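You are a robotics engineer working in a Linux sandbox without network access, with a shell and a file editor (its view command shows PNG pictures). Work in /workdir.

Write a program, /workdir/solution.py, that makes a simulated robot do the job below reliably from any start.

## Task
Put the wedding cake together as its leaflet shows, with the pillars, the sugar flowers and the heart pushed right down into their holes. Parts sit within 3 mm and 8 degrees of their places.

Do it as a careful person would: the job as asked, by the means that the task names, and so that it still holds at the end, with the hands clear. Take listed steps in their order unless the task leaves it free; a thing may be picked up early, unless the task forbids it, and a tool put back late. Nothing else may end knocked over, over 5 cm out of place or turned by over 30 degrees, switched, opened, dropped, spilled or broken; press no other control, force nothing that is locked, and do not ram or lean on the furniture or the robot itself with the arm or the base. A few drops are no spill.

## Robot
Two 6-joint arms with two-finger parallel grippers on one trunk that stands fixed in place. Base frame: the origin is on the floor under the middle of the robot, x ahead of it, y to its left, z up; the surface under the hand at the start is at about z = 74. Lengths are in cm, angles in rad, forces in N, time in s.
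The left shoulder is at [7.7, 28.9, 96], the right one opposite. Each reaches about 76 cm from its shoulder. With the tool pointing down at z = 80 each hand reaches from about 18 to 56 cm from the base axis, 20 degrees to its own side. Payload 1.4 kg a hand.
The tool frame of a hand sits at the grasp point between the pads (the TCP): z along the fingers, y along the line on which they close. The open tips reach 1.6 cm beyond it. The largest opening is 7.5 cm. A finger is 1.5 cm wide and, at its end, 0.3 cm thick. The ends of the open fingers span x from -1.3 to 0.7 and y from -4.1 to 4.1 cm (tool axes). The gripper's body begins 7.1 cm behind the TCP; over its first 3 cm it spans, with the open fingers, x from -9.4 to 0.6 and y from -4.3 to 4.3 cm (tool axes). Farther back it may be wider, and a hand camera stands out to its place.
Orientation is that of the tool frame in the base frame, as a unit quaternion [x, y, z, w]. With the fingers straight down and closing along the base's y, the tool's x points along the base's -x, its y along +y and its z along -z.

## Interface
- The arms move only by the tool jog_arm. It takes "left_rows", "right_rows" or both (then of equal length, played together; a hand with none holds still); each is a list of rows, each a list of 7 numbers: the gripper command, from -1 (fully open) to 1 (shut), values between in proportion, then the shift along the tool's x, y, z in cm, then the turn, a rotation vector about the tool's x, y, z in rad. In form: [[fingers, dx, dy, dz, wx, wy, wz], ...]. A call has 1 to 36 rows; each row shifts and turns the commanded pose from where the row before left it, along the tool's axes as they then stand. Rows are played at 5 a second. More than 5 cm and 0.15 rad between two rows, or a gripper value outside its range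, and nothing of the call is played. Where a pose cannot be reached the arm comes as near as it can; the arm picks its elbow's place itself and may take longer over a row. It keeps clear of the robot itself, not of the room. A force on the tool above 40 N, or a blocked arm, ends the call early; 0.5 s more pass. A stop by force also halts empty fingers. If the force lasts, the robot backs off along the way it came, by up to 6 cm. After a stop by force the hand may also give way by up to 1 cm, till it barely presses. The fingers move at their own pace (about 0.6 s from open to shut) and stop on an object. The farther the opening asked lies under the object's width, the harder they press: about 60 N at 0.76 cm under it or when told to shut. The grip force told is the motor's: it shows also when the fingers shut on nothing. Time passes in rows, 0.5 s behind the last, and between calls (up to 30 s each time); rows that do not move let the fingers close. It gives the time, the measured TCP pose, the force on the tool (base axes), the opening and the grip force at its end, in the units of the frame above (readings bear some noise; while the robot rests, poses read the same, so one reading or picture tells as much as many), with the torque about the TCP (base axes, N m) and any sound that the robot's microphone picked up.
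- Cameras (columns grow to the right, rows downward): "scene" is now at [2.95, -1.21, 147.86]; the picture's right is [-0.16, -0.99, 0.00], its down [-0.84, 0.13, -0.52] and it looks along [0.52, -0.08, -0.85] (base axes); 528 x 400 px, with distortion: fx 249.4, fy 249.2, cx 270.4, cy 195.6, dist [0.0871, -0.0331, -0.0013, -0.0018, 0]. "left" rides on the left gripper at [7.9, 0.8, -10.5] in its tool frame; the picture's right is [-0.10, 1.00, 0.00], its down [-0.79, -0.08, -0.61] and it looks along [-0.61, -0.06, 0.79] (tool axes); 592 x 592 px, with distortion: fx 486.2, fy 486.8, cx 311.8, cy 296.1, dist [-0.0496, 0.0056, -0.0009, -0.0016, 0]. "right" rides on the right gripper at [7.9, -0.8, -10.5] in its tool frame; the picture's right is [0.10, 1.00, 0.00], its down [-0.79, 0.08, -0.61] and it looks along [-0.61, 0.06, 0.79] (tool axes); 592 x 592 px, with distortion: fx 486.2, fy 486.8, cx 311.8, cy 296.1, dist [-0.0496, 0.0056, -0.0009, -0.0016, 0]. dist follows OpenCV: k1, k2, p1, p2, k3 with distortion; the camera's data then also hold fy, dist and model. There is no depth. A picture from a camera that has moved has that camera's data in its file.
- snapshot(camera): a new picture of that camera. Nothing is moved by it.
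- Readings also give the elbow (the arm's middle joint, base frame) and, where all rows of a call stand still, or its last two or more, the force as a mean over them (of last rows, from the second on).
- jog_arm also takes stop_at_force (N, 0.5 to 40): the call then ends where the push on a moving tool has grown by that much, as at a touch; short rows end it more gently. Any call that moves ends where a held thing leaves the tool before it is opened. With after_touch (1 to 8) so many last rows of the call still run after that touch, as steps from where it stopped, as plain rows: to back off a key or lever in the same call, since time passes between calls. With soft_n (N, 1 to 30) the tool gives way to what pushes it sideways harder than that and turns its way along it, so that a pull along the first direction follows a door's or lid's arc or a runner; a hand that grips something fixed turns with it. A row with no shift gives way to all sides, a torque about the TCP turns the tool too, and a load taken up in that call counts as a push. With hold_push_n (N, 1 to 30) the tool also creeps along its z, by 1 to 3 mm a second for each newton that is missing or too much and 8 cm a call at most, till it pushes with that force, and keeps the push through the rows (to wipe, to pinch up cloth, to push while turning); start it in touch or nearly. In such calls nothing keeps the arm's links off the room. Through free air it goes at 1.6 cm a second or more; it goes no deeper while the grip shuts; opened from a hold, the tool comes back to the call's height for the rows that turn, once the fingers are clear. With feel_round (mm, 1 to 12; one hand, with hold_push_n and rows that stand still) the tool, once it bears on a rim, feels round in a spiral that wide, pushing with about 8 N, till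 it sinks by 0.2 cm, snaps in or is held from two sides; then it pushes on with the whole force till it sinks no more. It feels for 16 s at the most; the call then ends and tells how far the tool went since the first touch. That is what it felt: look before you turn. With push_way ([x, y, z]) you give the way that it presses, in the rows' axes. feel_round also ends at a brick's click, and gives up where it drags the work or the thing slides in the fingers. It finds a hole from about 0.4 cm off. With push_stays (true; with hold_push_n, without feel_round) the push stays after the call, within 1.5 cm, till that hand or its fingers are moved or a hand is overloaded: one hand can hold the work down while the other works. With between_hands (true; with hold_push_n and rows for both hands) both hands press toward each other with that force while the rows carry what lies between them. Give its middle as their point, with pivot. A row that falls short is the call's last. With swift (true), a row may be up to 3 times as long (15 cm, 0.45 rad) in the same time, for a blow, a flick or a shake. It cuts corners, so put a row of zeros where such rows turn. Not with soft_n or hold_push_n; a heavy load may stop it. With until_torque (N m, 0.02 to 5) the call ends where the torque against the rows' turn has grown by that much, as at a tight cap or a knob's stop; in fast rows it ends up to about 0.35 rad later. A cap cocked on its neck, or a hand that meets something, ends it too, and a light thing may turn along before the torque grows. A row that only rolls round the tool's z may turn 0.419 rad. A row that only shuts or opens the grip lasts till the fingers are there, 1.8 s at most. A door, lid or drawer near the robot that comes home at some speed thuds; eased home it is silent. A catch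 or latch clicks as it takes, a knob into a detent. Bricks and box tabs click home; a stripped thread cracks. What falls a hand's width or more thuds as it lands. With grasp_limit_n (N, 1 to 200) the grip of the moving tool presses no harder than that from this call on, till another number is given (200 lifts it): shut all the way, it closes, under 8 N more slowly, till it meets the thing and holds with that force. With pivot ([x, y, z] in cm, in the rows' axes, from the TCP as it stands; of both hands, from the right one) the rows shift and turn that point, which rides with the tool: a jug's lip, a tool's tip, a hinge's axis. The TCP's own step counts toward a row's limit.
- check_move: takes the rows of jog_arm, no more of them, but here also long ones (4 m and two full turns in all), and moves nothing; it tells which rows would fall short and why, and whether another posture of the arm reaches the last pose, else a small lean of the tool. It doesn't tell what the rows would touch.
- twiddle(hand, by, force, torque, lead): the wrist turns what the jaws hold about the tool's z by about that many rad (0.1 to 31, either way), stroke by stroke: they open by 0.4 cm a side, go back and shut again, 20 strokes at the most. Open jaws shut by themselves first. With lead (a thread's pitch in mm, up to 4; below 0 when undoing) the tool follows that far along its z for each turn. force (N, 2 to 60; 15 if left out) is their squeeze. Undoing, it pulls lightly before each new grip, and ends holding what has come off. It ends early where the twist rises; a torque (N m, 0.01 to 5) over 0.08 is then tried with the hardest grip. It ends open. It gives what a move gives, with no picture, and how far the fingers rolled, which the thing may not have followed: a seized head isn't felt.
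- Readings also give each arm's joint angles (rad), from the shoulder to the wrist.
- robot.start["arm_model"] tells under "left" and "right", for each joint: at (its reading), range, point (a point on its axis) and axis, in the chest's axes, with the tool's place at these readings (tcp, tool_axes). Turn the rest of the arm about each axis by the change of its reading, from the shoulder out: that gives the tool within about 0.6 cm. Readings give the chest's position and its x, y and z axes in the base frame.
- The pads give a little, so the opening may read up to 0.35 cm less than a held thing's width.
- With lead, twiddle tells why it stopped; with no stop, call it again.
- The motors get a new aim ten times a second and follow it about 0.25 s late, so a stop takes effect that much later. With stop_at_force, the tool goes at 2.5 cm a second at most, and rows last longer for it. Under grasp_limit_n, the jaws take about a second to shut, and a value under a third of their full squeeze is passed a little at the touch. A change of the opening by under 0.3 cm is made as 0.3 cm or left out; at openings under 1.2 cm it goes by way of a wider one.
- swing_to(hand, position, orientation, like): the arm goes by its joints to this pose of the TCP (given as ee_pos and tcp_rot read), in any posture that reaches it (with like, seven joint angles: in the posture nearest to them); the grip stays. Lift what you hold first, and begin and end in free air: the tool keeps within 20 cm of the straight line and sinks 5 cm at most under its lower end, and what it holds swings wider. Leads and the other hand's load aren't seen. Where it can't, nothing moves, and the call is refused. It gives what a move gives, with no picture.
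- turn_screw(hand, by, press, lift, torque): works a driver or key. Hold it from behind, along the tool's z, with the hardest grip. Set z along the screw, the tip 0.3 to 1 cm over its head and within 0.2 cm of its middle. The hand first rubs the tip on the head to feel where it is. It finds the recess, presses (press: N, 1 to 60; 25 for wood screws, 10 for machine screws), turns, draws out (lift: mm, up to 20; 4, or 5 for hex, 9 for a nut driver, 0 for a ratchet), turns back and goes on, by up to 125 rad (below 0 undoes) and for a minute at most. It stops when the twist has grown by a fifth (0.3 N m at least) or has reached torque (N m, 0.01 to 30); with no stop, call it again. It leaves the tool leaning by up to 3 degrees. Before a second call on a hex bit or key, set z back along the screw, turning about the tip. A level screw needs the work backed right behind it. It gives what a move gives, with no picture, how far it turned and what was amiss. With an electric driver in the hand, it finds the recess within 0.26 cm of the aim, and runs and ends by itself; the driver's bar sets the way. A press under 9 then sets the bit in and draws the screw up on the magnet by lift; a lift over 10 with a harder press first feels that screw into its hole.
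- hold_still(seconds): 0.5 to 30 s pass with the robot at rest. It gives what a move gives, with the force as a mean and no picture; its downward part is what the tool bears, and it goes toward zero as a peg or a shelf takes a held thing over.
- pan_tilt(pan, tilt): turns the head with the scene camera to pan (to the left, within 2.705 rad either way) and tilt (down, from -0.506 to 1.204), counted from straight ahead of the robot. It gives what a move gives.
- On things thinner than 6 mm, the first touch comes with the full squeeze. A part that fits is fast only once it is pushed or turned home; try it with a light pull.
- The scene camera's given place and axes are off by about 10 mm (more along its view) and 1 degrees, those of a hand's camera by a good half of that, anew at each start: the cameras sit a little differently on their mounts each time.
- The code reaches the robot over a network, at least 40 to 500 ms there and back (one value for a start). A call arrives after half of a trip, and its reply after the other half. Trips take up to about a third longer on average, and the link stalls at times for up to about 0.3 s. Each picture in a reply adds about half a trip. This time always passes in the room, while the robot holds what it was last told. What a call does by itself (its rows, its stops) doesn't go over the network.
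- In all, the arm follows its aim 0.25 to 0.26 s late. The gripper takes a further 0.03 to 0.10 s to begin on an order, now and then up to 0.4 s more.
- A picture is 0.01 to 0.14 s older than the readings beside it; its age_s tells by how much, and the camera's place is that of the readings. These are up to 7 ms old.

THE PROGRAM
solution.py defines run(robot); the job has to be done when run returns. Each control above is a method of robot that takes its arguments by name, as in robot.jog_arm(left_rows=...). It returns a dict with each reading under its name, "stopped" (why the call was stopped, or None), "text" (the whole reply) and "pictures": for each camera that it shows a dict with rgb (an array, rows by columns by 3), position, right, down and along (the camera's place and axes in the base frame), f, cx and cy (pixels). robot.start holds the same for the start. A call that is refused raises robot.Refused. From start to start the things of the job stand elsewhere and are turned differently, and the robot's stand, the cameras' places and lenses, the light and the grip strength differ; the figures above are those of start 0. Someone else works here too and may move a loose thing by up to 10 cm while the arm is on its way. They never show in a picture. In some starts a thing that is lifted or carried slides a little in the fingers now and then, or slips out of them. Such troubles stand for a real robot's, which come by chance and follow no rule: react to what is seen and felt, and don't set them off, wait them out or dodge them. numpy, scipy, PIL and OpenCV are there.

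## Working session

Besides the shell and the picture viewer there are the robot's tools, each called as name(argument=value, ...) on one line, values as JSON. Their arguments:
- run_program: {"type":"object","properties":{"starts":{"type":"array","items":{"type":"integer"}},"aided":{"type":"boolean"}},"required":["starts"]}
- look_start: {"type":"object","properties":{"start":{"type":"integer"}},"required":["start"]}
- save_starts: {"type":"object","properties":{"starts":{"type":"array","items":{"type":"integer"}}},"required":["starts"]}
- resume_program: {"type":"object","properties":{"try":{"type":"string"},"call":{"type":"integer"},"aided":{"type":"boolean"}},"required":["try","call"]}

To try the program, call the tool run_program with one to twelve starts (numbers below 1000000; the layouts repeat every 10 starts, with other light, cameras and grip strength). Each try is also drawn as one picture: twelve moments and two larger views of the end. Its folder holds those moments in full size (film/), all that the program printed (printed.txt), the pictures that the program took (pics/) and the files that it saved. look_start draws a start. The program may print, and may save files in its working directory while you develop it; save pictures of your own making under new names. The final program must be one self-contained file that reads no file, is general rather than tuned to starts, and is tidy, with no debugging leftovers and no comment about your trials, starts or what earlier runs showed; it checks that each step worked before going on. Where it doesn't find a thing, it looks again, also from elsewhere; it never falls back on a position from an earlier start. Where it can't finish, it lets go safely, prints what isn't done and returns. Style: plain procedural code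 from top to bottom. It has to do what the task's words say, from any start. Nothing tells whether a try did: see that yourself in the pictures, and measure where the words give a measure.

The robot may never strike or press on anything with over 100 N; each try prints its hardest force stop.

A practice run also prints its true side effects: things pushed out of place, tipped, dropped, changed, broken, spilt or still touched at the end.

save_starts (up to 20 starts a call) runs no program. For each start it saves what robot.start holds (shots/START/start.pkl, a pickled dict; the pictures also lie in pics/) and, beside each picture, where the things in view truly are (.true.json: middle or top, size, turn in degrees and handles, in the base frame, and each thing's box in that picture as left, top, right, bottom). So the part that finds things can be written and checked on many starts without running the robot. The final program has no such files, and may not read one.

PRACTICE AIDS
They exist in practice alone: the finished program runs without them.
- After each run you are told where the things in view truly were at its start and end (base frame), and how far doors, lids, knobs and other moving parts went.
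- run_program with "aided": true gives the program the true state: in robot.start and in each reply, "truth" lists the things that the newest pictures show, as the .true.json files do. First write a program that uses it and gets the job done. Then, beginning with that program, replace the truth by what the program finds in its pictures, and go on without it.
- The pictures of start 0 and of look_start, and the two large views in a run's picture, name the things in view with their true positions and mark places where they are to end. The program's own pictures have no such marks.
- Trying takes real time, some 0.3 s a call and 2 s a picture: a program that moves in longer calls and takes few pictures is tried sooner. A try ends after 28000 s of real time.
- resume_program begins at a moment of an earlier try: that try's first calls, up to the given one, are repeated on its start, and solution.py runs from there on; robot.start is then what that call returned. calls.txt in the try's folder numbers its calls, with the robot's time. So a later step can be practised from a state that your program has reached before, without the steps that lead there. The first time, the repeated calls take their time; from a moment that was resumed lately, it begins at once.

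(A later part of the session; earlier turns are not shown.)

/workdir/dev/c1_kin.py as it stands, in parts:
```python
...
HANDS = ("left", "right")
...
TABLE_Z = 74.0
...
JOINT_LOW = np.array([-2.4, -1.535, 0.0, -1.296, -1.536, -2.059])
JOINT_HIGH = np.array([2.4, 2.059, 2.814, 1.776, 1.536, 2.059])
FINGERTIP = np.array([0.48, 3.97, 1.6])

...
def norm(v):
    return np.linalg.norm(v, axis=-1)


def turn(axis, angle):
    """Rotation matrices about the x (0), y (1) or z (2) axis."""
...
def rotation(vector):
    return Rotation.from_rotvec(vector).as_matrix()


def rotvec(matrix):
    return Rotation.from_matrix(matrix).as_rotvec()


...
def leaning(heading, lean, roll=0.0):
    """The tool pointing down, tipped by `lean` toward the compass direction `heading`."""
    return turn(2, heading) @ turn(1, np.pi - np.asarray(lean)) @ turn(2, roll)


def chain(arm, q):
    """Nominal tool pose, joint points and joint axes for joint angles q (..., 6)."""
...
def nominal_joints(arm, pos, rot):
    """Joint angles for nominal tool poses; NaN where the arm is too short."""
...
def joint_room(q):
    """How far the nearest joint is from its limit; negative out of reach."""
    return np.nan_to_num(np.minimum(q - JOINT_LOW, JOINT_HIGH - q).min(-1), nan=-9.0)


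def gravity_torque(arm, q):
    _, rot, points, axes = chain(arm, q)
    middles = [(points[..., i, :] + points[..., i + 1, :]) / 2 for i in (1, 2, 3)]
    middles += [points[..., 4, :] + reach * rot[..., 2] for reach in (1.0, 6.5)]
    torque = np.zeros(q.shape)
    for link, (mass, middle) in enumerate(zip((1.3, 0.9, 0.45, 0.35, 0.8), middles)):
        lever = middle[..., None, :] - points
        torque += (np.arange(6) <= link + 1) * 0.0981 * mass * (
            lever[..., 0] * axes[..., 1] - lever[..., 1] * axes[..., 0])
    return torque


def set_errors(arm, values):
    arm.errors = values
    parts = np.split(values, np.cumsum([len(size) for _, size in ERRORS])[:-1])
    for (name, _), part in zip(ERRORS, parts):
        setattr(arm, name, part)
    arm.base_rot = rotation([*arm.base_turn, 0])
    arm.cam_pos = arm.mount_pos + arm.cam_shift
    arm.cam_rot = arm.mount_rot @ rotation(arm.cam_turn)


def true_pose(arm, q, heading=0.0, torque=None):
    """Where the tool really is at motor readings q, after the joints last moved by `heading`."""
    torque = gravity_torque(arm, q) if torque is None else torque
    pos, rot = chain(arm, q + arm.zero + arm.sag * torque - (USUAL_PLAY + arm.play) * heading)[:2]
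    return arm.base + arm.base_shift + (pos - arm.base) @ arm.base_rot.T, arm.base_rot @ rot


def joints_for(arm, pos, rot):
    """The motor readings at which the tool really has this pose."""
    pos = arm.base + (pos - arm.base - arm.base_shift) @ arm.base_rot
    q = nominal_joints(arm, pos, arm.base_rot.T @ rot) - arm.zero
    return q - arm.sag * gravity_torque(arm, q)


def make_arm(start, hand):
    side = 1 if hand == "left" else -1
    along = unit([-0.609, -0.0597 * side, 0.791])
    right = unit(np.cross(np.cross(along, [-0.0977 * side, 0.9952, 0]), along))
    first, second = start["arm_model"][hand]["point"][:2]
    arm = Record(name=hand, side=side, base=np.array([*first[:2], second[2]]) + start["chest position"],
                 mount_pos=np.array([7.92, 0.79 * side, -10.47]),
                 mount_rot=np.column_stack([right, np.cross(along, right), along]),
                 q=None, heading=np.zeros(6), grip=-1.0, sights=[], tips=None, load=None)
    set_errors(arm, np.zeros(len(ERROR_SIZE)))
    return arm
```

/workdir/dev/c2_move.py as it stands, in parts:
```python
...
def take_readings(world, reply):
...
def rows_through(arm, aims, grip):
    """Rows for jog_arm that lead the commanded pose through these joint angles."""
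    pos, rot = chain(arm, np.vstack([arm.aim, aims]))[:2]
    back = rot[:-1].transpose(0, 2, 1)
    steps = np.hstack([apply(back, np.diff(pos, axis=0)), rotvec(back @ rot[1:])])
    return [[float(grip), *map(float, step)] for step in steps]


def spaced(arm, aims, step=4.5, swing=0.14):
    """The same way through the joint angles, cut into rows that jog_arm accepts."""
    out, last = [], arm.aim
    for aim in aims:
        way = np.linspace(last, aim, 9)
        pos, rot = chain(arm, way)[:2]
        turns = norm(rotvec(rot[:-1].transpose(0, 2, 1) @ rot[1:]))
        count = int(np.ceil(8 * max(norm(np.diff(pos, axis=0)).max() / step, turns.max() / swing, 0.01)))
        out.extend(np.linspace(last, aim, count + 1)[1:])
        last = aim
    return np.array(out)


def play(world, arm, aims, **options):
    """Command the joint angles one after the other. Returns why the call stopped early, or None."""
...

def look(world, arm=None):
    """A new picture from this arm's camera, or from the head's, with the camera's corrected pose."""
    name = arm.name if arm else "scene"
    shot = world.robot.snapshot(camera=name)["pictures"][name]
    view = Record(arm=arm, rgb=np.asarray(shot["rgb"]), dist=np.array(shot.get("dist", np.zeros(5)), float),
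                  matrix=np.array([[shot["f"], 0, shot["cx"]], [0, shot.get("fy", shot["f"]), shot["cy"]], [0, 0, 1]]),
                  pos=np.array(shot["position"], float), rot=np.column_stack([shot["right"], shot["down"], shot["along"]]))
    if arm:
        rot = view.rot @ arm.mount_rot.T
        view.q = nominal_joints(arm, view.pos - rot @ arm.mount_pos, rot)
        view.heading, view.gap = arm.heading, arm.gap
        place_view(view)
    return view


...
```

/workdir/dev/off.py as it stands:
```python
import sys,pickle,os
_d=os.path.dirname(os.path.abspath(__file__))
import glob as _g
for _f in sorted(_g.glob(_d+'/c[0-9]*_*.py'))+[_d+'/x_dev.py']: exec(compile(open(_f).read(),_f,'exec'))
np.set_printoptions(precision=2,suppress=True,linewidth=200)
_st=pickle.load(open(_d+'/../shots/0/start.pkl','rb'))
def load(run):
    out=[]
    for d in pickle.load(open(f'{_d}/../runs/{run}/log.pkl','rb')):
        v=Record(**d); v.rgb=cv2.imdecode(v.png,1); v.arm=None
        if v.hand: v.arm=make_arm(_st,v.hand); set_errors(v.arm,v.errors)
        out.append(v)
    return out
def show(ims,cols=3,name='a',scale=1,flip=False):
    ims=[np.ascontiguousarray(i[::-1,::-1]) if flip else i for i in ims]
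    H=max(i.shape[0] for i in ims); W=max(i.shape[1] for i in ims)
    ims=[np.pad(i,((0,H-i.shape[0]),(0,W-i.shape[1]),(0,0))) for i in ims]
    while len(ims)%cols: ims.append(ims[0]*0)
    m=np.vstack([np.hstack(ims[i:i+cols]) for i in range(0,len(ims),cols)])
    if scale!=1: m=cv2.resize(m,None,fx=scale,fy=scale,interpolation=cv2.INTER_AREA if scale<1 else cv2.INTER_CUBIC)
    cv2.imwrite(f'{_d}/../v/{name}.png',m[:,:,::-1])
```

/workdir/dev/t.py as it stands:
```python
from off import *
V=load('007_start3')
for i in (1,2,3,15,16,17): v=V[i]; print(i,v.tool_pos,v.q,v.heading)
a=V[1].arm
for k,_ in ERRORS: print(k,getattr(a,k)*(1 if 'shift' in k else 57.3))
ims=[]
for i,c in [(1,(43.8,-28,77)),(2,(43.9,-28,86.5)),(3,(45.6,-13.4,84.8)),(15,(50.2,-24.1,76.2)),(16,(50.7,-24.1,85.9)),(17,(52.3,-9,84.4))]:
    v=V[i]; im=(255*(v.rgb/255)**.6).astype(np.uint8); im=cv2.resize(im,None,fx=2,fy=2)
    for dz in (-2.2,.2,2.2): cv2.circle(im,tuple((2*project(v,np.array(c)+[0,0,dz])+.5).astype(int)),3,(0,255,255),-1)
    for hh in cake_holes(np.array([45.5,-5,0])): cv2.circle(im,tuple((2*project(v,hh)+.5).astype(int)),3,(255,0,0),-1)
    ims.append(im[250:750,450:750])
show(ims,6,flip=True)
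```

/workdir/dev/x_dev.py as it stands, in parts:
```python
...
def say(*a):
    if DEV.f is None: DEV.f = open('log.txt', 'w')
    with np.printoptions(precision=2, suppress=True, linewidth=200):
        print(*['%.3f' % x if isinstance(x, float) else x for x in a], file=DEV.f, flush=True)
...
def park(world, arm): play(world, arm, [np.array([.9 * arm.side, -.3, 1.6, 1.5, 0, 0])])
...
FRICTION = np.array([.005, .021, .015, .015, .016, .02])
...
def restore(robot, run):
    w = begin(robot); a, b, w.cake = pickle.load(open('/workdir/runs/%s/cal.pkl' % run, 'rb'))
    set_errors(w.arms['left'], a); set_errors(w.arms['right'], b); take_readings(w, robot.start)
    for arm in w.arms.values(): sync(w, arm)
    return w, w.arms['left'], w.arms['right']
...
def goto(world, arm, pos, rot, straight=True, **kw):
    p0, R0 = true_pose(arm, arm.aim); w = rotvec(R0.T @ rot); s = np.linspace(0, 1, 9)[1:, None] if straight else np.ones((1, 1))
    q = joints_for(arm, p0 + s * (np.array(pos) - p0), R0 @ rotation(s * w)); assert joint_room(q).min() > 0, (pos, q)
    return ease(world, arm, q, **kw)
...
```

resume_program(try="runs/012_start3", call=62, aided=true)

```text
start 3: the program crashed; ended at 106 s after 25 calls; force stops 0; side effects: none; picture: runs/015_start3/film.png
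truly, at the start (base frame, cm): bottom cake tier middle [45.5, -5.0, 78.1], turned -90.0 degrees; middle cake tier middle [50.0, 17.9, 78.7], turned -71.0 degrees; top cake tier middle [31.9, 24.1, 76.6], turned -147.0 degrees; cake pillar middle [37.3, 36.9, 80.7], turned -97.0 degrees; pillar collar middle [62.3, 21.3, 74.8], turned -114.0 degrees; cake pillar middle [43.2, 36.2, 80.7], turned -97.0 degrees; pillar collar middle [32.2, 10.3, 74.8], turned 9.0 degrees; cake pillar middle [49.2, 35.6, 80.7], turned -97.0 degrees; pillar collar middle [29.9, 35.9, 74.8], turned 8.0 degrees; sugar rose middle [49.6, -43.0, 76.2], turned 149.0 degrees; sugar rose middle [50.2, -24.1, 76.2], turned -104.0 degrees; sugar rose middle [28.6, -50.0, 75.0], turned -96.0 degrees; sugar rose middle [27.5, 4.6, 76.2], turned -7.0 degrees; sugar rose middle [32.9, -42.2, 76.1], turned 58.0 degrees; sugar rose middle [43.8, -28.0, 77.0], turned -90.0 degrees; sugar rosebud middle [28.7, -4.0, 76.1], turned -23.0 degrees
truly, at the end (base frame, cm): bottom cake tier middle [45.5, -5.0, 78.1], turned -90.0 degrees; middle cake tier middle [43.7, 23.1, 78.7], turned -70.0 degrees; top cake tier middle [31.9, 24.1, 76.6], turned -147.0 degrees; cake pillar middle [37.4, -3.7, 83.0], turned -128.0 degrees; pillar collar middle [62.3, 21.3, 74.8], turned -114.0 degrees; cake pillar middle [43.3, 36.3, 80.7], turned -97.0 degrees; pillar collar middle [32.2, 10.3, 74.8], turned 9.0 degrees; cake pillar middle [49.2, 35.6, 80.7], turned -97.0 degrees; pillar collar middle [29.9, 35.9, 74.8], turned 8.0 degrees; sugar rose middle [49.6, -43.0, 76.2], turned 149.0 degrees; sugar rose middle [50.2, -24.1, 76.2], turned -104.0 degrees; sugar rose middle [28.6, -50.0, 75.0], turned -96.0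 degrees; sugar rose middle [27.5, 4.6, 76.2], turned -7.0 degrees; sugar rose middle [32.9, -42.2, 76.1], turned 58.0 degrees; sugar rose middle [43.8, -28.0, 77.0], turned -90.0 degrees; sugar rosebud middle [28.7, -4.0, 76.1], turned -23.0 degrees
Traceback (most recent call last):
  File "solution.py", line 506, in run
    try: _run(robot)
         ~~~~^^^^^^^
  File "solution.py", line 502, in run
    keep(look(w, R), 'down'); play(w, L, [L.q.copy()] * 2); set_opening(w, L, 3.5, rows=1); goto(w, L, L.pos + [0, 0, 10], rot); state(w, L, name, hole, 'released'); dump()
                                                                                            ~~~~^^^^^^^^^^^^^^^^^^^^^^^^^^^^^^^
  File "solution.py", line 464, in goto
    q = joints_for(arm, p0 + s * (np.array(pos) - p0), R0 @ rotation(s * w)); assert joint_room(q).min() > 0, (pos, q)
                                                                                     ^^^^^^^^^^^^^^^^^^^^^^^
AssertionError: (array([ 41.82997452,  -6.84317564, 120.41576102]), array([[-0.81982255,  0.54435849,  0.79744637,  1.08270054, -0.1031304 ,
        -0.09316284],
       [-0.81840421,  0.59151767,  0.61364208,  1.23485969, -0.09841312,
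        -0.0913311 ],
       [-0.8169986 ,  0.68682523,  0.33756388,  1.43106689, -0.09375023,
        -0.08942012],
       [        nan,         nan,         nan,         nan,         nan,
                nan],
       [        nan,         nan,         nan,         nan,         nan,
                nan],
       [        nan,         nan,         nan,         nan,         nan,
                nan],
       [        nan,         nan,         nan,         nan,         nan,
                nan],
       [        nan,         nan,         nan,         nan,         nan,
                nan]]))
```

```bash
cd /workdir; cat runs/015_start3/log.txt | cut -c1-200 | grep -v "'name': '\(sugar\|pillar c\)";  dev/o <<'E'
V=load('015_start3'); print([(i,v.tag,v.hand) for i,v in enumerate(V)])
show([v.rgb for v in V[:5]+V[12:]],5,flip=True,scale=.65)
E
```

```text
(2, array([-0.  , -0.  , -0.07]))
gripped t 91.000 tcp [36.9  36.95 85.62] obj [37.3 37.  80.8] tilt 1 yaw -97.000 in tool [2.46 0.2  4.15] gap 1.480 gf 52.400 F [-0.2  0.2  0.9] [] None
lifted t 93.400 tcp [ 37.01  36.97 100.72] obj [36.9 36.9 95.9] tilt 2 yaw -97.000 in tool [ 2.81 -0.03  3.92] gap 1.480 gf 51.900 F [-0.2 -0.5 -3.4] [] None
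tip [6.36 0.06 9.06]
(3, array([ -0.25,  -0.36, -10.36]))
down 0.5 t 103.900 tcp [ 42.99  -7.88 100.65] obj [43.6 -8.1 96. ] tilt 7 yaw -118.000 in tool [2.7  0.19 3.83] gap 1.480 gf 52.200 F [ 7.2 -4.4  1.2] [] None
     tip [1.04 0.13 7.47]
[(0, 'cake pillar', 'left'), (1, 'cake pillar', 'left'), (2, 'over', 'left'), (3, 'over', 'right'), (4, 'down', 'right')]
```

```bash
cd /workdir; sed -n 1,12p runs/015_start3/log.txt | cut -c150-600; grep -i -m5 "reach\|meet" runs/015_start3/*.txt | cut -c1-400; ls runs/015_start3
```

```text
one
 [] None


] [] None

calls.txt
film
film.png
log.pkl
log.txt
pics
printed.txt
solution.py
```

View /workdir/v/a.png

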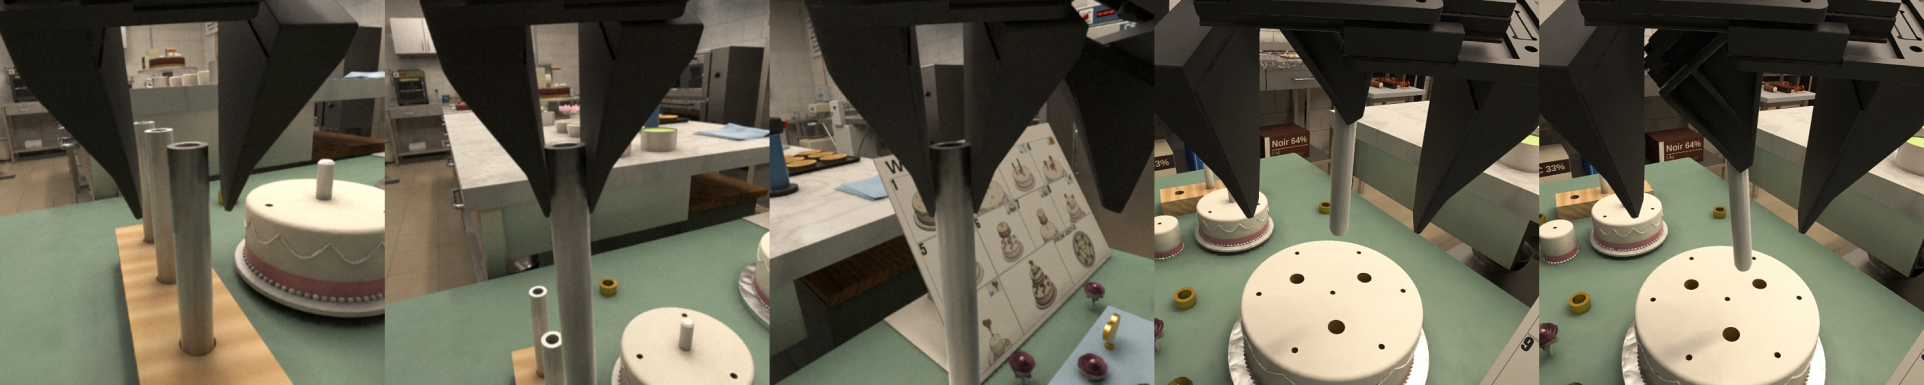

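```bash
cd /workdir; cat runs/008_start3/log.txt | head -40 | cut -c1-220; cat > dev/c4_plan.py <<'E'


# ---------------------------------------------------------------- keeping clear

# A finger as rows of balls: z, radius and the x of each ball.
FINGER = ((1.3, 0.3, (-0.3, 0.25)), (0.5, 0.35, (-0.95, -0.3, 0.3)), (-0.5, 0.45, (-1.6, -0.7, 0.25)),
          (-1.8, 0.6, (-2.3, -1.05, 0.15)), (-3.3, 0.8, (-3.1, -1.55, 0.0)), (-5.0, 0.95, (-4.1, -2.05, 0.0)),
          (-6.5, 1.1, (-5.0, -2.5, 0.0)))
PALM = [(x, y, -8.7, 1.9) for x in (-7.8, -5.3, -2.8, -0.3) for y in (-4.3, -1.5, 1.5, 4.3)]
MOTOR = [(-4.4, 0, -12, 3.4), (-4.4, 0, -15.5, 3.6), (-4.4, 0, -19, 3.6)]
BRACKET = [(x, 0, -12, 1.3) for x in (0.5, 3.0, 5.5)]


def hand_balls(arm, gap):
    """Balls (x, y, z, radius) that cover a hand, in its tool frame."""
    fingers = [(x, side * (gap / 2 + r), z, r) for z, r, xs in FINGER for x in xs for side in (-1, 1)]
    return np.array(fingers + PALM + MOTOR + BRACKET + [(8.6, 0.8 * arm.side, -11.4, 2.2)])


def arm_balls(arm, q, gap):
    """Middles (..., n, 3) and radii of the balls that cover the whole arm at joint angles q."""
    pos, rot = true_pose(arm, q)
    hand = hand_balls(arm, gap)
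    joints = chain(arm, q + arm.zero)[2]
    links = [joints[..., i, :] * (1 - s) + joints[..., i + 1, :] * s
             for i, shares in ((1, (0.3, 0.55, 0.8, 1.0)), (2, (0.2, 0.4, 0.6, 0.8, 1.0)), (3, (0.5, 1.0))) for s in shares]
    middles = np.concatenate([pos[..., None, :] + hand[:, :3] @ np.swapaxes(rot, -1, -2), np.stack(links, -2)], -2)
    return middles, np.concatenate([hand[:, 3], np.full(len(links), 4.8)])


def distance_to(solids, points, flat=0.0):
    """From points (or level discs of radius `flat`) to the nearest solid.

    A solid stands on the table: x, y, yaw, half length, half width, rounding and top.
    """
    nearest = points[..., 2] - TABLE_Z
    for x, y, yaw, length, width, rounding, top in solids:
        dx, dy, c, s = points[..., 0] - x, points[..., 1] - y, np.cos(yaw), np.sin(yaw)
        along, across = np.abs(c * dx + s * dy) - length, np.abs(c * dy - s * dx) - width
        beside = np.hypot(np.maximum(along, 0), np.maximum(across, 0)) - rounding - flat \
            + np.minimum(np.maximum(along, across), 0)
        above = points[..., 2] - top
        nearest = np.minimum(nearest, np.where((beside > 0) & (above > 0), np.hypot(beside, above), np.maximum(beside, above)))
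    return nearest


def between_arms(first, second):
    """The gap between sets of balls: the first (..., n, 3), the second (m, 3)."""
    (a, a_radii), (b, b_radii) = first, second
    squares = (a * a).sum(-1)[..., None] + (b * b).sum(-1) - 2 * a @ b.T
    return (np.sqrt(np.maximum(squares, 0)) - a_radii[:, None] - b_radii).min((-1, -2))
E
cat > dev/e10.py <<'E'
def run(robot):
    w, L, R = restore(robot, '006_start3'); rng = np.random.default_rng(0); out = []
    for pose in (([42, 0, 100], leaning(-.7, .6)), ([38, -5, 95], leaning(-.5, .2)), ([40, 3, 100], leaning(-1.2, 1.1))):
        park(w, R); goto(w, L, *pose, False); B = arm_balls(L, L.q, 7.5); n = 0
        play(w, R, [joints_for(R, np.array([33., -38, 100]), leaning(0, .3))])
        while n < 50:
            q = joints_for(R, np.array(pose[0]) + rng.uniform([-15, -25, -8], [8, 2, 8]), leaning(rng.uniform(0, 1.5), rng.uniform(0, 1.2)))
            if joint_room(q) < .1: continue
            aims = spaced(R, [q]); gaps = between_arms(arm_balls(R, aims, 7.5), B)
            if len(aims) > 36 or not -2 < gaps[-1] < 9 or gaps[-1] > gaps.min(): continue
            r = robot.check_move(right_rows=rows_through(R, aims, -1)); n += 1
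            say('%.1f' % gaps[-1], len(aims), gaps[-6:], r['text'][:300].replace('\n', ' | '))
E
./mk dev/e10.py
```

```text
settle [  1.06  -1.2    1.92 -14.57   5.28   3.49] [ -3.46 -16.75   1.89  11.3  -17.74 -10.63]
settle [ 0.93  0.45 -0.73  0.89  2.28  0.43] [ -2.53 -16.3    1.16  12.19 -15.46 -10.2 ]
settle [ 0.    0.11  0.27 -0.39  0.    0.  ] [ -2.53 -16.19   1.43  11.81 -15.46 -10.2 ]
settle [0. 0. 0. 0. 0. 0.] [ -2.53 -16.19   1.43  11.81 -15.46 -10.2 ]
settle [0. 0. 0. 0. 0. 0.] [ -2.53 -16.19   1.43  11.81 -15.46 -10.2 ]
pulse [0, 3] 
 [[ 0.8  1.   1.2  1.4  1.6  1.8  2.   2.3  2.6  1.2  1.4  1.6 -0.8 -1.  -1.2 -1.4 -1.6 -1.8 -2.  -2.3 -2.6 -1.2 -1.4 -1.6]
 [-1.1 -0.8  1.   0.5  2.1  1.5  3.3  1.8  1.7  0.6  0.9 -1.9 -0.9 -0.4 -1.1  0.5  0.2  0.1 -1.6  1.  -1.9 -0.6  0.2  0.1]
 [ 2.1  0.3  1.6  1.9  5.2  3.5  8.7 10.4 11.9  0.   4.4  6.   0.3  0.  -2.5 -1.5 -3.2 -0.4 -4.7 -6.9 -6.7 -0.  -1.9 -0.6]]
pulse [1, 4] 
 [[  0.8   1.    1.2   1.4   1.6   1.8   2.    2.3   2.6   1.2   1.4   1.6  -0.8  -1.   -1.2  -1.4  -1.6  -1.8  -2.   -2.3  -2.6  -1.2  -1.4  -1.6]
 [ -0.1   0.   -0.2   2.    2.3   1.5   5.3  15.7  12.4   1.6   1.6   2.5  -0.7   0.4   0.2  -0.9  -0.9  -2.2  -2.3 -13.2 -12.8  -0.7  -0.6  -1.8]
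 [  0.3   0.    0.    1.4   1.1   3.7   5.5   4.5   9.3  -1.    2.1   3.9  -2.8  -0.1   0.1  -2.    0.3  -4.   -5.6  -6.2  -9.   -1.7  -2.2   1.3]]
pulse [2, 5] 
 [[  0.8   1.    1.2   1.4   1.6   1.8   2.    2.3   2.6   1.2   1.4   1.6  -0.8  -1.   -1.2  -1.4  -1.6  -1.8  -2.   -2.3  -2.6  -1.2  -1.4  -1.6]
 [ -1.9   0.4   0.9   3.7   1.7   3.9   3.3  16.8  13.4   1.2   7.1   1.6  -0.1   1.9  -0.3  -1.4   0.1  -1.   -1.1  -4.3  -4.6  -0.4  -1.2   1. ]
 [  0.8   4.2   6.1   2.8   7.2   6.9  12.4  14.9  10.3   3.7   3.9   8.5   2.2  -3.1  -3.9  -3.   -7.6  -6.9  -6.2 -10.4 -10.3  -3.3  -2.   -3.9]]
ramp [0, 3] 
 [[ 8.  11.  14.  17.  20.  23.  26.  29.  32.  35.  38.  41.  44.  47. ]
 [ 3.6  5.6  5.6 16.9 17.4 19.8 20.  23.8 28.1 30.4 31.  33.5 40.5 40.5]
 [ 1.6  5.2  4.8  6.6  6.4 14.3 16.6 17.4 18.  25.4 27.4 30.4 34.3 41.3]]
ramp [1, 4] 
 [[ 8.  11.  14.  17.  20.  23.  26.  29.  32.  35.  38.  41.  44.  47. ]
 [ 0.   0.3  0.5  0.3  1.4  2.8  4.4 10.5 11.  11.7 12.2 21.7 21.7 24.1]
 [-0.1  1.8  1.9  1.5 10.7 11.9 10.9 13.2 12.8 21.  23.4 26.  25.9 32. ]]
ramp [2, 5] 
 [[ 8.  11.  14.  17.  20.  23.  26.  29.  32.  35.  38.  41.  44.  47. ]
 [-1.5 -0.4  5.6  7.2 11.9 13.1 17.6 17.3 24.1 29.9 30.4 31.5 37.  39.5]
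 [ 1.9  1.1  3.1  8.5 12.7  9.8 11.8 21.2 19.8 22.3 30.3 32.3 33.9 33.4]]
press 76.500 [ 32.58 -17.1   76.64] [ 32.41 -17.16  74.97] [-2.5 -1.6  1.9] [-0.02  0.02 -0.03] [-3.73 11.43 -7.17 -6.56  0.9  -4.56]
press 76.000 [ 32.68 -17.1   76.2 ] [ 32.5  -17.15  74.54] [-1.3 -0.4  2.2] [0.   0.07 0.01] [-2.81 12.46 -5.22 -7.72  0.26 -5.36]
press 75.500 [ 32.71 -17.05  75.71] [ 32.53 -17.11  74.04] [-1.5  0.4  1.6] [-0.03  0.03  0.  ] [-3.65 11.31 -3.05 -9.07  0.07 -6.17]
press 75.000 [ 32.75 -17.08  75.63] [ 32.58 -17.14  73.96] [-2.6 -1.   6.4] [-0.02 -0.01  0.  ] [ -2.02  24.93  -0.31 -25.73   0.42  -4.59]
press 74.500 [ 32.76 -17.11  75.59] [ 32.59 -17.16  73.92] [-3.2 -0.9 10.2] [-0.02  0.   -0.01] [ -1.2   40.79   1.05 -43.49   0.58  -3.99]
press 74.000 [ 32.77 -17.13  75.56] [ 32.59 -17.18  73.89] [-4.8 -2.1 15.1] [-0.06  0.   -0.04] [ -0.24  57.38   1.73 -61.06   0.57  -5.03]
press 73.500 [ 32.77 -17.13  75.53] [ 32.59 -17.19  73.87] [-5.7 -2.4 19.6] [-0.08  0.02 -0.07] [ -0.82  72.67   4.91 -82.36  -0.8   -5.47]
press 73.000 [ 32.97 -16.99  75.55] [ 32.78 -17.06  73.89] [-6.5 -3.5 25.1] [-0.12  0.03  0.  ] [  -2.33   83.24   17.91 -116.98   -1.48   -4.95]
press 72.500 [ 32.97 -16.99  75.51] [ 32.79 -17.06  73.85] [-6.6 -3.1 31.8] [-0.15  0.06 -0.05] [  -2.1    99.89   17.77 -133.82   -1.44   -4.73]
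press 72.000 [ 32.81 -17.06  75.26] [ 32.62 -17.12  73.59] [-7.  -3.3 32.9] [-0.16  0.06 -0.04] [  -2.04  108.65   18.04 -151.55   -0.77   -4.98]
press 71.500 [ 32.79 -17.09  75.16] [ 32.59 -17.16  73.5 ] [-8.7 -3.6 37.6] [-0.17  0.11 -0.03] [  -1.67  122.07   19.88 -171.54   -1.3    -4.58]
```

resume_program(try="runs/006_start3", call=52)

```text
start 3: the program ran to its end; ended at 97 s after 161 calls; force stops 0; side effects: none; picture: runs/016_start3/film.png
truly, at the start (base frame, cm): bottom cake tier middle [45.5, -5.0, 78.1], turned -90.0 degrees; middle cake tier middle [50.0, 17.9, 78.7], turned -71.0 degrees; top cake tier middle [31.9, 24.1, 76.6], turned -147.0 degrees; cake pillar middle [37.3, 36.9, 80.7], turned -97.0 degrees; pillar collar middle [62.3, 21.3, 74.8], turned -114.0 degrees; cake pillar middle [43.2, 36.2, 80.7], turned -97.0 degrees; pillar collar middle [32.2, 10.3, 74.8], turned 9.0 degrees; cake pillar middle [49.2, 35.6, 80.7], turned -97.0 degrees; pillar collar middle [29.9, 35.9, 74.8], turned 8.0 degrees; sugar rose middle [49.6, -43.0, 76.2], turned 149.0 degrees; sugar rose middle [50.2, -24.1, 76.2], turned -104.0 degrees; sugar rose middle [28.6, -50.0, 75.0], turned -96.0 degrees; sugar rose middle [27.5, 4.6, 76.2], turned -7.0 degrees; sugar rose middle [32.9, -42.2, 76.1], turned 58.0 degrees; sugar rose middle [43.8, -28.0, 77.0], turned -90.0 degrees; sugar rosebud middle [28.7, -4.0, 76.1], turned -23.0 degrees
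truly, at the end (base frame, cm): bottom cake tier middle [45.5, -5.0, 78.1], turned -90.0 degrees; middle cake tier middle [50.0, 17.9, 78.7], turned -71.0 degrees; top cake tier middle [31.9, 24.1, 76.6], turned -147.0 degrees; cake pillar middle [37.3, 36.9, 80.7], turned -97.0 degrees; cake pillar middle [43.2, 36.2, 80.7], turned -97.0 degrees; pillar collar middle [32.2, 10.3, 74.8], turned 9.0 degrees; cake pillar middle [49.2, 35.6, 80.7], turned -97.0 degrees; pillar collar middle [29.9, 35.9, 74.8], turned 8.0 degrees; sugar rose middle [49.6, -43.0, 76.2], turned 149.0 degrees; sugar rose middle [50.2, -24.1, 76.2], turned -104.0 degrees; sugar rose middle [28.6, -50.0, 75.0], turned -96.0 degrees; sugar rose middle [27.5, 4.6, 76.2], turned -7.0 degrees; sugar rose middle [32.9, -42.2, 76.1], turned 58.0 degrees; sugar rose middle [43.8, -28.0, 77.0], turned -90.0 degrees; sugar rosebud middle [28.7, -4.0, 76.1], turned -23.0 degrees; sugar rosebud middle [41.6, -50.2, 76.0], turned -54.0 degrees
```

```bash
cd /workdir; sort -n runs/016_start3/log.txt | cut -c1-210 | awk 'NR%3==0'
```

```text
-1.9 11 [15.18 11.55  7.74  3.79 -0.26 -1.89] every row is in reach
-1.8 9 [13.76 10.26  6.72  3.26 -0.09 -1.75] every row is in reach
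-1.5 10 [12.24  9.23  6.33  3.37  0.01 -1.52] every row is in reach
-1.5 7 [12.76  9.28  5.77  2.48  0.55 -1.49] right hand would fall short: row 7 (row 7: the arm would meet the other arm; short by 2.3 cm and 0.052 rad; no clear posture reaches the last pose from here; it does
-1.3 6 [15.23 11.24  7.5   4.63  1.05 -1.27] right hand would fall short: row 6 (row 6: the arm would meet the other arm; short by 2.9 cm and 0.087 rad; no clear posture reaches the last pose from here; it does
-1.2 9 [17.98 13.84  9.66  5.53  0.89 -1.22] right hand would fall short: row 9 (row 9: the arm would meet the other arm; short by 2.1 cm and 0.035 rad; no clear posture reaches the last pose from here; it does
-0.9 12 [11.47  8.02  4.77  2.73  1.66 -0.9 ] every row is in reach
-0.6 11 [13.17  9.38  5.54  2.17  0.39 -0.58] every row is in reach
-0.4 9 [ 9.35  6.88  4.54  2.55  1.25 -0.39] every row is in reach
-0.3 8 [ 9.81  6.79  4.23  2.24  0.69 -0.25] every row is in reach
-0.1 7 [19.12 15.32 11.44  7.64  3.81 -0.13] every row is in reach
0.1 8 [16.99 13.67 10.33  7.09  3.81  0.13] every row is in reach
0.2 8 [17.07 13.75 10.32  6.83  3.36  0.21] every row is in reach
0.3 8 [16.25 12.78  9.37  6.03  2.45  0.26] every row is in reach
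0.4 9 [17.43 13.35  9.28  5.49  1.83  0.43] right hand would fall short: row 9 (row 9: the arm would meet the other arm; short by 2.9 cm and 0.017 rad; no clear posture reaches the last pose from here; it does 
0.5 9 [19.07 15.19 11.31  7.34  3.49  0.53] every row is in reach
0.9 9 [11.84  8.77  6.04  4.45  2.85  0.86] right hand would fall short: row 8, 9 (row 8: the arm would meet the other arm; short by 2.7 cm and 0.105 rad; no clear posture reaches the last pose from here; it do
1.2 8 [17.19 13.94 10.69  7.52  4.19  1.17] every row is in reach
1.7 11 [13.02  9.19  5.72  3.46  2.76  1.71] every row is in reach
1.8 11 [8.03 6.95 5.98 4.87 3.43 1.85] every row is in reach
2.3 7 [19.55 16.   12.41  8.98  5.51  2.29] every row is in reach
2.4 13 [11.05  9.14  7.27  5.47  3.81  2.41] every row is in reach
2.9 8 [15.71 12.1   8.6   5.49  3.49  2.95] every row is in reach
3.0 11 [17.27 14.29 11.28  8.31  5.27  2.97] every row is in reach
3.1 10 [7.4  6.12 5.56 4.43 3.27 3.06] every row is in reach
3.3 9 [21.77 18.35 14.76 11.03  7.19  3.28] every row is in reach
3.5 9 [22.08 18.73 15.15 11.38  7.47  3.5 ] every row is in reach
3.6 6 [22.93 19.42 15.72 11.83  7.77  3.62] every row is in reach
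3.8 10 [8.6  7.23 6.17 5.36 4.78 3.78] every row is in reach
4.0 11 [11.49  9.6   8.15  6.99  5.53  4.01] every row is in reach
4.4 8 [15.92 12.84  9.89  7.34  5.87  4.39] right hand would fall short: row 8 (row 8: the arm would meet the other arm; short by 1.0 cm and 0.035 rad; no clear posture reaches the last pose from here; it does 
4.6 7 [25.23 21.08 16.78 12.45  8.34  4.63] every row is in reach
4.8 7 [18.83 15.03 11.32  7.94  5.47  4.79] every row is in reach
5.2 11 [18.87 16.16 13.37 10.54  7.76  5.18] every row is in reach
5.4 10 [10.29  8.75  7.42  6.4   5.81  5.41] every row is in reach
5.7 11 [9.55 8.54 7.83 7.15 6.61 5.7 ] every row is in reach
5.9 9 [12.15 10.5   8.98  7.65  6.59  5.91] every row is in reach
6.3 9 [12.45  9.62  7.68  6.88  7.13  6.3 ] every row is in reach
7.0 10 [21.4  18.7  15.92 13.21 10.19  7.05] every row is in reach
7.2 8 [13.61 12.34 10.99  9.58  8.23  7.17] every row is in reach
7.3 8 [22.4  18.81 15.29 12.17  9.18  7.35] every row is in reach
7.6 10 [21.23 18.61 15.91 13.17 10.39  7.61] every row is in reach
7.7 10 [19.45 16.72 14.04 11.58  9.51  7.73] every row is in reach
7.7 8 [23.16 19.78 16.46 13.42 10.5   7.75] every row is in reach
7.9 7 [24.87 20.68 16.56 12.78  9.78  7.89] every row is in reach
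8.0 5 [22.37 18.5  14.69 11.09  8.03] every row is in reach
8.1 11 [16.32 13.95 12.18 11.13  9.95  8.15] every row is in reach
8.3 6 [29.34 25.51 21.5  17.22 12.73  8.27] every row is in reach
8.5 4 [16.63 13.91 11.15  8.48] every row is in reach
8.7 8 [14.67 13.46 12.22 10.92  9.74  8.72] every row is in reach
```

```bash
cd /workdir; sort -n runs/016_start3/log.txt | grep short | cut -c1-12 | tail -8 | tr '\n' ' '
mkdir -p dev/old; mv dev/cal*.py dev/calV.pkl dev/kin.py dev/t.py dev/e[0-9].py dev/e10.py dev/old/; cp dev/x_dev.py dev/old/x_dev_old.py; cp dev/c2_move.py dev/old/c2_old.py
python3 - <<'E'
s=open('/workdir/dev/c1_kin.py').read()
a=s.index('def gravity_torque'); b=s.index('def set_errors')
s=s[:a]+'''def weight_torque(points, axes, middle, weight):
    """The torque (N m) on each joint from a weight that hangs at `middle`."""
    lever = middle[..., None, :] - points
    return 0.01 * weight * (lever[..., 0] * axes[..., 1] - lever[..., 1] * axes[..., 0])


def gravity_torque(arm, q):
    pos, rot, points, axes = chain(arm, q)
    middles = [(points[..., i, :] + points[..., i + 1, :]) / 2 for i in (1, 2, 3)]
    middles += [points[..., 4, :] + reach * rot[..., 2] for reach in (1.0, 6.5)] + [pos]
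    return sum((np.arange(6) <= link + 1) * weight_torque(points, axes, middle, weight)
               for link, (weight, middle) in enumerate(zip((12.8, 8.8, 4.4, 3.4, 7.8, arm.weight), middles)))


'''+s[b:]
s=s.replace("grip=-1.0, sights=[], tips=None, load=None)","grip=-1.0, sights=[], tips=None, load=None, weight=0.0,\n                 stiction=FRICTION.copy())")
s=s.replace("FINGERTIP = np","STIFFNESS = np.array([80.0, 80.0, 80.0, 10.0, 10.0, 10.0])\nFRICTION = np.array([0.006, 0.017, 0.010, 0.014, 0.014, 0.012])  # how far a joint trails its command\nFINGERTIP = np")
open('/workdir/dev/c1_kin.py','w').write(s)
s=open('/workdir/dev/c2_move.py').read()
a=s.index('def spaced'); b=s.index('def look')
s=s[:a]+'''def effort(arm, way):
    """The length of each step of a way through joint angles, in rows at full speed."""
    pos, rot = chain(arm, way)[:2]
    turns = np.arccos(np.clip(((rot[..., :-1, :, :] * rot[..., 1:, :, :]).sum((-1, -2)) - 1) / 2, -1, 1))
    return np.maximum(norm(np.diff(pos, axis=-2)) / 4.8, turns / 0.145)


def spaced(arm, start, aims, longest=1.0):
    """The way from `start` through the joint angles, cut into steps of at most so many rows."""
    out = []
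    for aim in aims:
        count = int(8 * effort(arm, np.linspace(start, aim, 9)).max() / longest) + 1
        out.extend(np.linspace(start, aim, count + 1)[1:])
        start = aim
    return np.array(out)


def take_over(world, arm):
    """Make the arm's present pose its commanded one, which is unknown at first and after a stop."""
    arm.aim = arm.q
    pos, rot = chain(arm, arm.q)[:2]
    try:
        take_readings(world, world.robot.swing_to(hand=arm.name, position=pos.tolist(),
                                                  orientation=Rotation.from_matrix(rot).as_quat().tolist()))
    except world.robot.Refused:
        pass


def play(world, arm, aims, **options):
    """Command the joint angles, one in each row. Tells whether all of them were played."""
    aims = np.clip(aims, JOINT_LOW + 0.005, JOINT_HIGH - 0.005)
    if arm.weight:
        pos, _, points, axes = chain(arm, aims)
        aims = aims - weight_torque(points, axes, pos, arm.weight) / STIFFNESS
    aims = spaced(arm, arm.aim, aims)
    for first in range(0, len(aims), 36):
        part = aims[first:first + 36]
        reply = world.robot.jog_arm(**{arm.name + "_rows": rows_through(arm, part, arm.grip)}, **options)
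        arm.aim = part[-1]
        take_readings(world, reply)
        if reply["stopped"] or "out of reach" in reply["text"]:
            take_over(world, arm)
            return False
    return True


def glide(world, arm, aims, speed=0.85):
    """Ease through the joint angles, leading each joint by its friction, and come to rest."""
    way = np.vstack([arm.q, spaced(arm, arm.q, aims, 0.25)])
    gone = np.concatenate([[0], np.cumsum(effort(arm, way) + 1e-6)])
    count = np.ceil(gone[-1] / speed + 2.2)
    row = np.arange(count)
    pace = np.minimum(1, np.minimum((row + 0.6) / 2.2, (count - row - 0.4) / 3))
    q = np.column_stack([np.interp(np.cumsum(pace) / pace.sum() * gone[-1], gone, joint) for joint in way.T])
    lead = FRICTION * np.clip(np.diff(np.vstack([arm.q, q]), axis=0) / pace[:, None] / 0.003, -1, 1)
    return play(world, arm, np.vstack([q + lead, q[-1] + lead[-1], q[-1]]))


def straight_way(arm, start, goal, count):
    """Joint angles (..., count, 6) on which the tool goes straight from one posture to another."""
    (p, r), (p_goal, r_goal) = chain(arm, start)[:2], chain(arm, goal)[:2]
    share = np.linspace(0, 1, count)[:, None]
    turns = rotvec(np.nan_to_num(np.swapaxes(r, -1, -2) @ r_goal).reshape(-1, 3, 3)).reshape(p.shape)
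    steps = rotation((turns[..., None, :] * share).reshape(-1, 3)).reshape(p.shape[:-1] + (count, 3, 3))
    return nominal_joints(arm, p[..., None, :] + (p_goal - p)[..., None, :] * share, r[..., None, :, :] @ steps)


def slide(world, arm, pos, rot, speed=0.5):
    """Go straight to a pose, or as far toward it as the arm reaches."""
    goal = joints_for(arm, pos, rot)
    if joint_room(goal) < 0:
        share = np.linspace(0, 1, 12)[:, None]
        way = joints_for(arm, arm.pos + share * (pos - arm.pos), rot)
        goal = np.vstack([arm.q, way[joint_room(way) > 0]])[-1]
    way = straight_way(arm, arm.q, goal, 7)[1:]
    return glide(world, arm, np.vstack([way[joint_room(way) > 0], goal]), speed)


def levers(arm, point):
    """How far a point of the tool goes for a turn of each joint, (3, 6)."""
    pos, rot, points, axes = chain(arm, arm.q + arm.zero)
    return np.cross(axes, pos + rot @ point - points).T


def nudge(world, arm, point, target, within=0.06, height_within=0.2, tries=6):
    """Bring a point of the tool right to a target by short pulses that overcome the joints' stiction."""
    for attempt in range(tries + 1):
        miss = target - arm.pos - arm.rot @ point
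        if attempt == tries or norm(miss[:2]) < within and abs(miss[2]) < height_within:
            return miss
        lever, start, wanted = levers(arm, point), arm.q, np.zeros(6)
        if abs(miss[2]) > height_within:
            wanted[[1, 3, 4]] = np.linalg.solve(lever[:, [1, 3, 4]], miss)
        else:
            wanted[[3, 4]] = np.linalg.solve(lever[:2, [3, 4]], miss[:2])
        wanted = np.clip(wanted, -0.06, 0.06) * (np.abs(wanted) * norm(lever.T) > within / 2)
        far, way = np.abs(wanted) > 0.012, np.sign(wanted)
        play(world, arm, [start + way * arm.stiction + wanted * np.where(far, 1.2, 2.2),
                          start + wanted + far * way * arm.stiction * 0.8, start + wanted])
        short = np.clip(way * (wanted - (arm.q - start)), -0.004, 0.004)
        arm.stiction = np.clip(arm.stiction + 0.7 * short, 0.5 * FRICTION, 2.2 * FRICTION)


def set_opening(world, arm, gap, squeeze=None):
    arm.grip = float(np.clip(1 - 2 * gap / 7.5, -1, 1))
    play(world, arm, [arm.q], **({} if squeeze is None else {"grasp_limit_n": squeeze}))


'''+s[b:]
open('/workdir/dev/c2_move.py','w').write(s)
s=open('/workdir/dev/c4_plan.py').read()
s=s.replace("((1, (0.3, 0.55, 0.8, 1.0)), (2, (0.2, 0.4, 0.6, 0.8, 1.0)), (3, (0.5, 1.0))) for s in shares]","((3, (0.5, 1.0)), (2, (0.2, 0.4, 0.6, 0.8, 1.0)), (1, (0.3, 0.55, 0.8, 1.0)))\n             for s in shares]")
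s+='''

def solids_of(world, gripped=None):
    """Everything on the table as solids, but for the piece of a thing that is to be gripped."""
    solids = [PLATFORM] + [solid for fixture in world.fixtures.values() for solid in fixture]
    for thing in world.things:
        upright, lying = abs(thing.axis[2]), norm(thing.axis[:2])
        for low, high, radius in thing.kind.shape[:-1 if thing is gripped else None]:
            x, y, z = thing.foot + thing.axis * (low + high) / 2
            half = (high - low) / 2
            solids.append((x, y, np.arctan2(thing.axis[1], thing.axis[0]), half * lying, radius * (1 - upright),
                           radius * upright, z + half * upright + radius * lying))
    return solids


def clearance(world, arm, q, gap=None, gripped=None, loaded=True, alone=False):
    """The room around the arm and its load at joint angles q (..., 6); -9 out of reach."""
    room = np.full(q.shape[:-1], -9.0)
    good = (joint_room(q) > 0.04) & (np.nan_to_num(q[..., 2]) > 0.2)
    if good.any():
        solids = solids_of(world, gripped)
        middles, radii = arm_balls(arm, q[good], arm.gap if gap is None else gap)
        free = (distance_to(solids, middles[:, :-4]) - radii[:-4]).min(-1)
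        if loaded and arm.load:
            pos, rot = true_pose(arm, q[good])
            for low, high, radius in arm.load.kind.shape:
                ball = min(radius, (high - low) / 2)
                heights = np.linspace(low + ball, high - ball, int((high - low) / 1.6) + 1)[:, None]
                points = pos[:, None] + (arm.load.foot + heights * arm.load.axis) @ np.swapaxes(rot, -1, -2)
                free = np.minimum(free, distance_to(solids, points, radius - ball).min(-1) - ball)
        if not alone:
            other = other_arm(world, arm)
            free = np.minimum(free, between_arms((middles, radii), arm_balls(other, other.q, other.gap)) - 3.0)
        room[good] = free
    return room


def other_arm(world, arm):
    return world.arms[HANDS[arm.name == "left"]]


def find_route(world, arm, goal, margin=3.0):
    """Joint angles that lead to the goal with room to spare, a heavy load upright; None if there are none."""
    ends = np.array([arm.q, goal])
    (pos, rot), end_room = chain(arm, ends)[:2], clearance(world, arm, ends)
    stops = ends[:, None] + np.zeros((2, 400, 6))
    spread = np.linspace(0, 1, 400)[:, None]
    for end in (0, 1):
        shift = world.random.uniform([-22, -14, 0], [6, 14, 22], (400, 3)) * spread ** 0.7
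        shift += (pos[1 - end] - pos[end]) * world.random.uniform(0, 0.4, (400, 1)) * spread
        tip = turn(1, world.random.uniform(-0.9, 0.2, 400) * spread[:, 0] * (arm.weight == 0))
        stops[end] = nominal_joints(arm, pos[end] + shift, rot[end] @ tip)
    corners = np.stack([arm.q + 0 * stops[0], *stops, goal + 0 * stops[0]], 1)
    corners = corners[joint_room(corners[:, 1:3]).min(1) > 0.0]
    if arm.weight:
        ways = straight_way(arm, corners[:, :-1], corners[:, 1:], 12).reshape(len(corners), -1, 6)
    else:
        ways = np.linspace(corners[:, :-1], corners[:, 1:], 12, axis=2).reshape(len(corners), -1, 6)
    ways = ways[joint_room(ways[:, 1:]).min(1) > 0.0]
    best, route = -0.9 * margin, None
    for way in ways[np.argsort(effort(arm, ways).sum(1))]:
        way = np.vstack([arm.q, spaced(arm, arm.q, way[1:], 0.45)]) if effort(arm, way).max() > 0.45 else way
        points = chain(arm, way)[0]
        wanted = np.minimum(margin, (np.maximum(end_room, -1) - 0.3 + 0.3 * norm(points[:, None] - pos)).min(1))
        room = clearance(world, arm, way[2:])
        spare = np.where(room < np.minimum(wanted[2:], 0.8), -9, room - wanted[2:]).min()
        if spare > best:
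            best, route = spare, way
        if spare > -0.3:
            break
    return route


def travel(world, arm, goal):
    """Go to the joint angles around whatever is in the way. Tells whether the arm got there."""
    route = find_route(world, arm, goal)
    return route is not None and glide(world, arm, route, 0.5 if arm.weight else 0.9)


def park(world, arm):
    goal = np.array([0.75 * arm.side, -0.3, 1.6, 1.4, 0, 0])
    return norm(arm.q - goal) < 0.1 or travel(world, arm, goal)
'''
s=s.replace("BRACKET = [","PLATFORM = (-6.0, 0.0, 0.0, 20.0, 46.0, 0.0, 89.0)\nBRACKET = [")
open('/workdir/dev/c4_plan.py','w').write(s)
E
cat > dev/c0_head.py <<'E'
E
rm dev/c0_head.py; grep -n "def " dev/c2_move.py
```

```text
-1.2 10 [ 7. -1.2 7 [12.9 -1.2 9 [17.9 0.1 7 [14.42 0.4 9 [17.43 0.9 9 [11.84 1.1 8 [12.09 4.4 8 [15.92 5:def take_readings(world, reply):
18:def rows_through(arm, aims, grip):
26:def effort(arm, way):
33:def spaced(arm, start, aims, longest=1.0):
43:def take_over(world, arm):
54:def play(world, arm, aims, **options):
72:def glide(world, arm, aims, speed=0.85):
84:def straight_way(arm, start, goal, count):
93:def slide(world, arm, pos, rot, speed=0.5):
104:def levers(arm, point):
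110:def nudge(world, arm, point, target, within=0.06, height_within=0.2, tries=6):
129:def set_opening(world, arm, gap, squeeze=None):
134:def look(world, arm=None):
149:def place_view(view):
155:def project(view, points):
168:def straighten(view, pixels):
174:def on_level(view, pixels, z):
```

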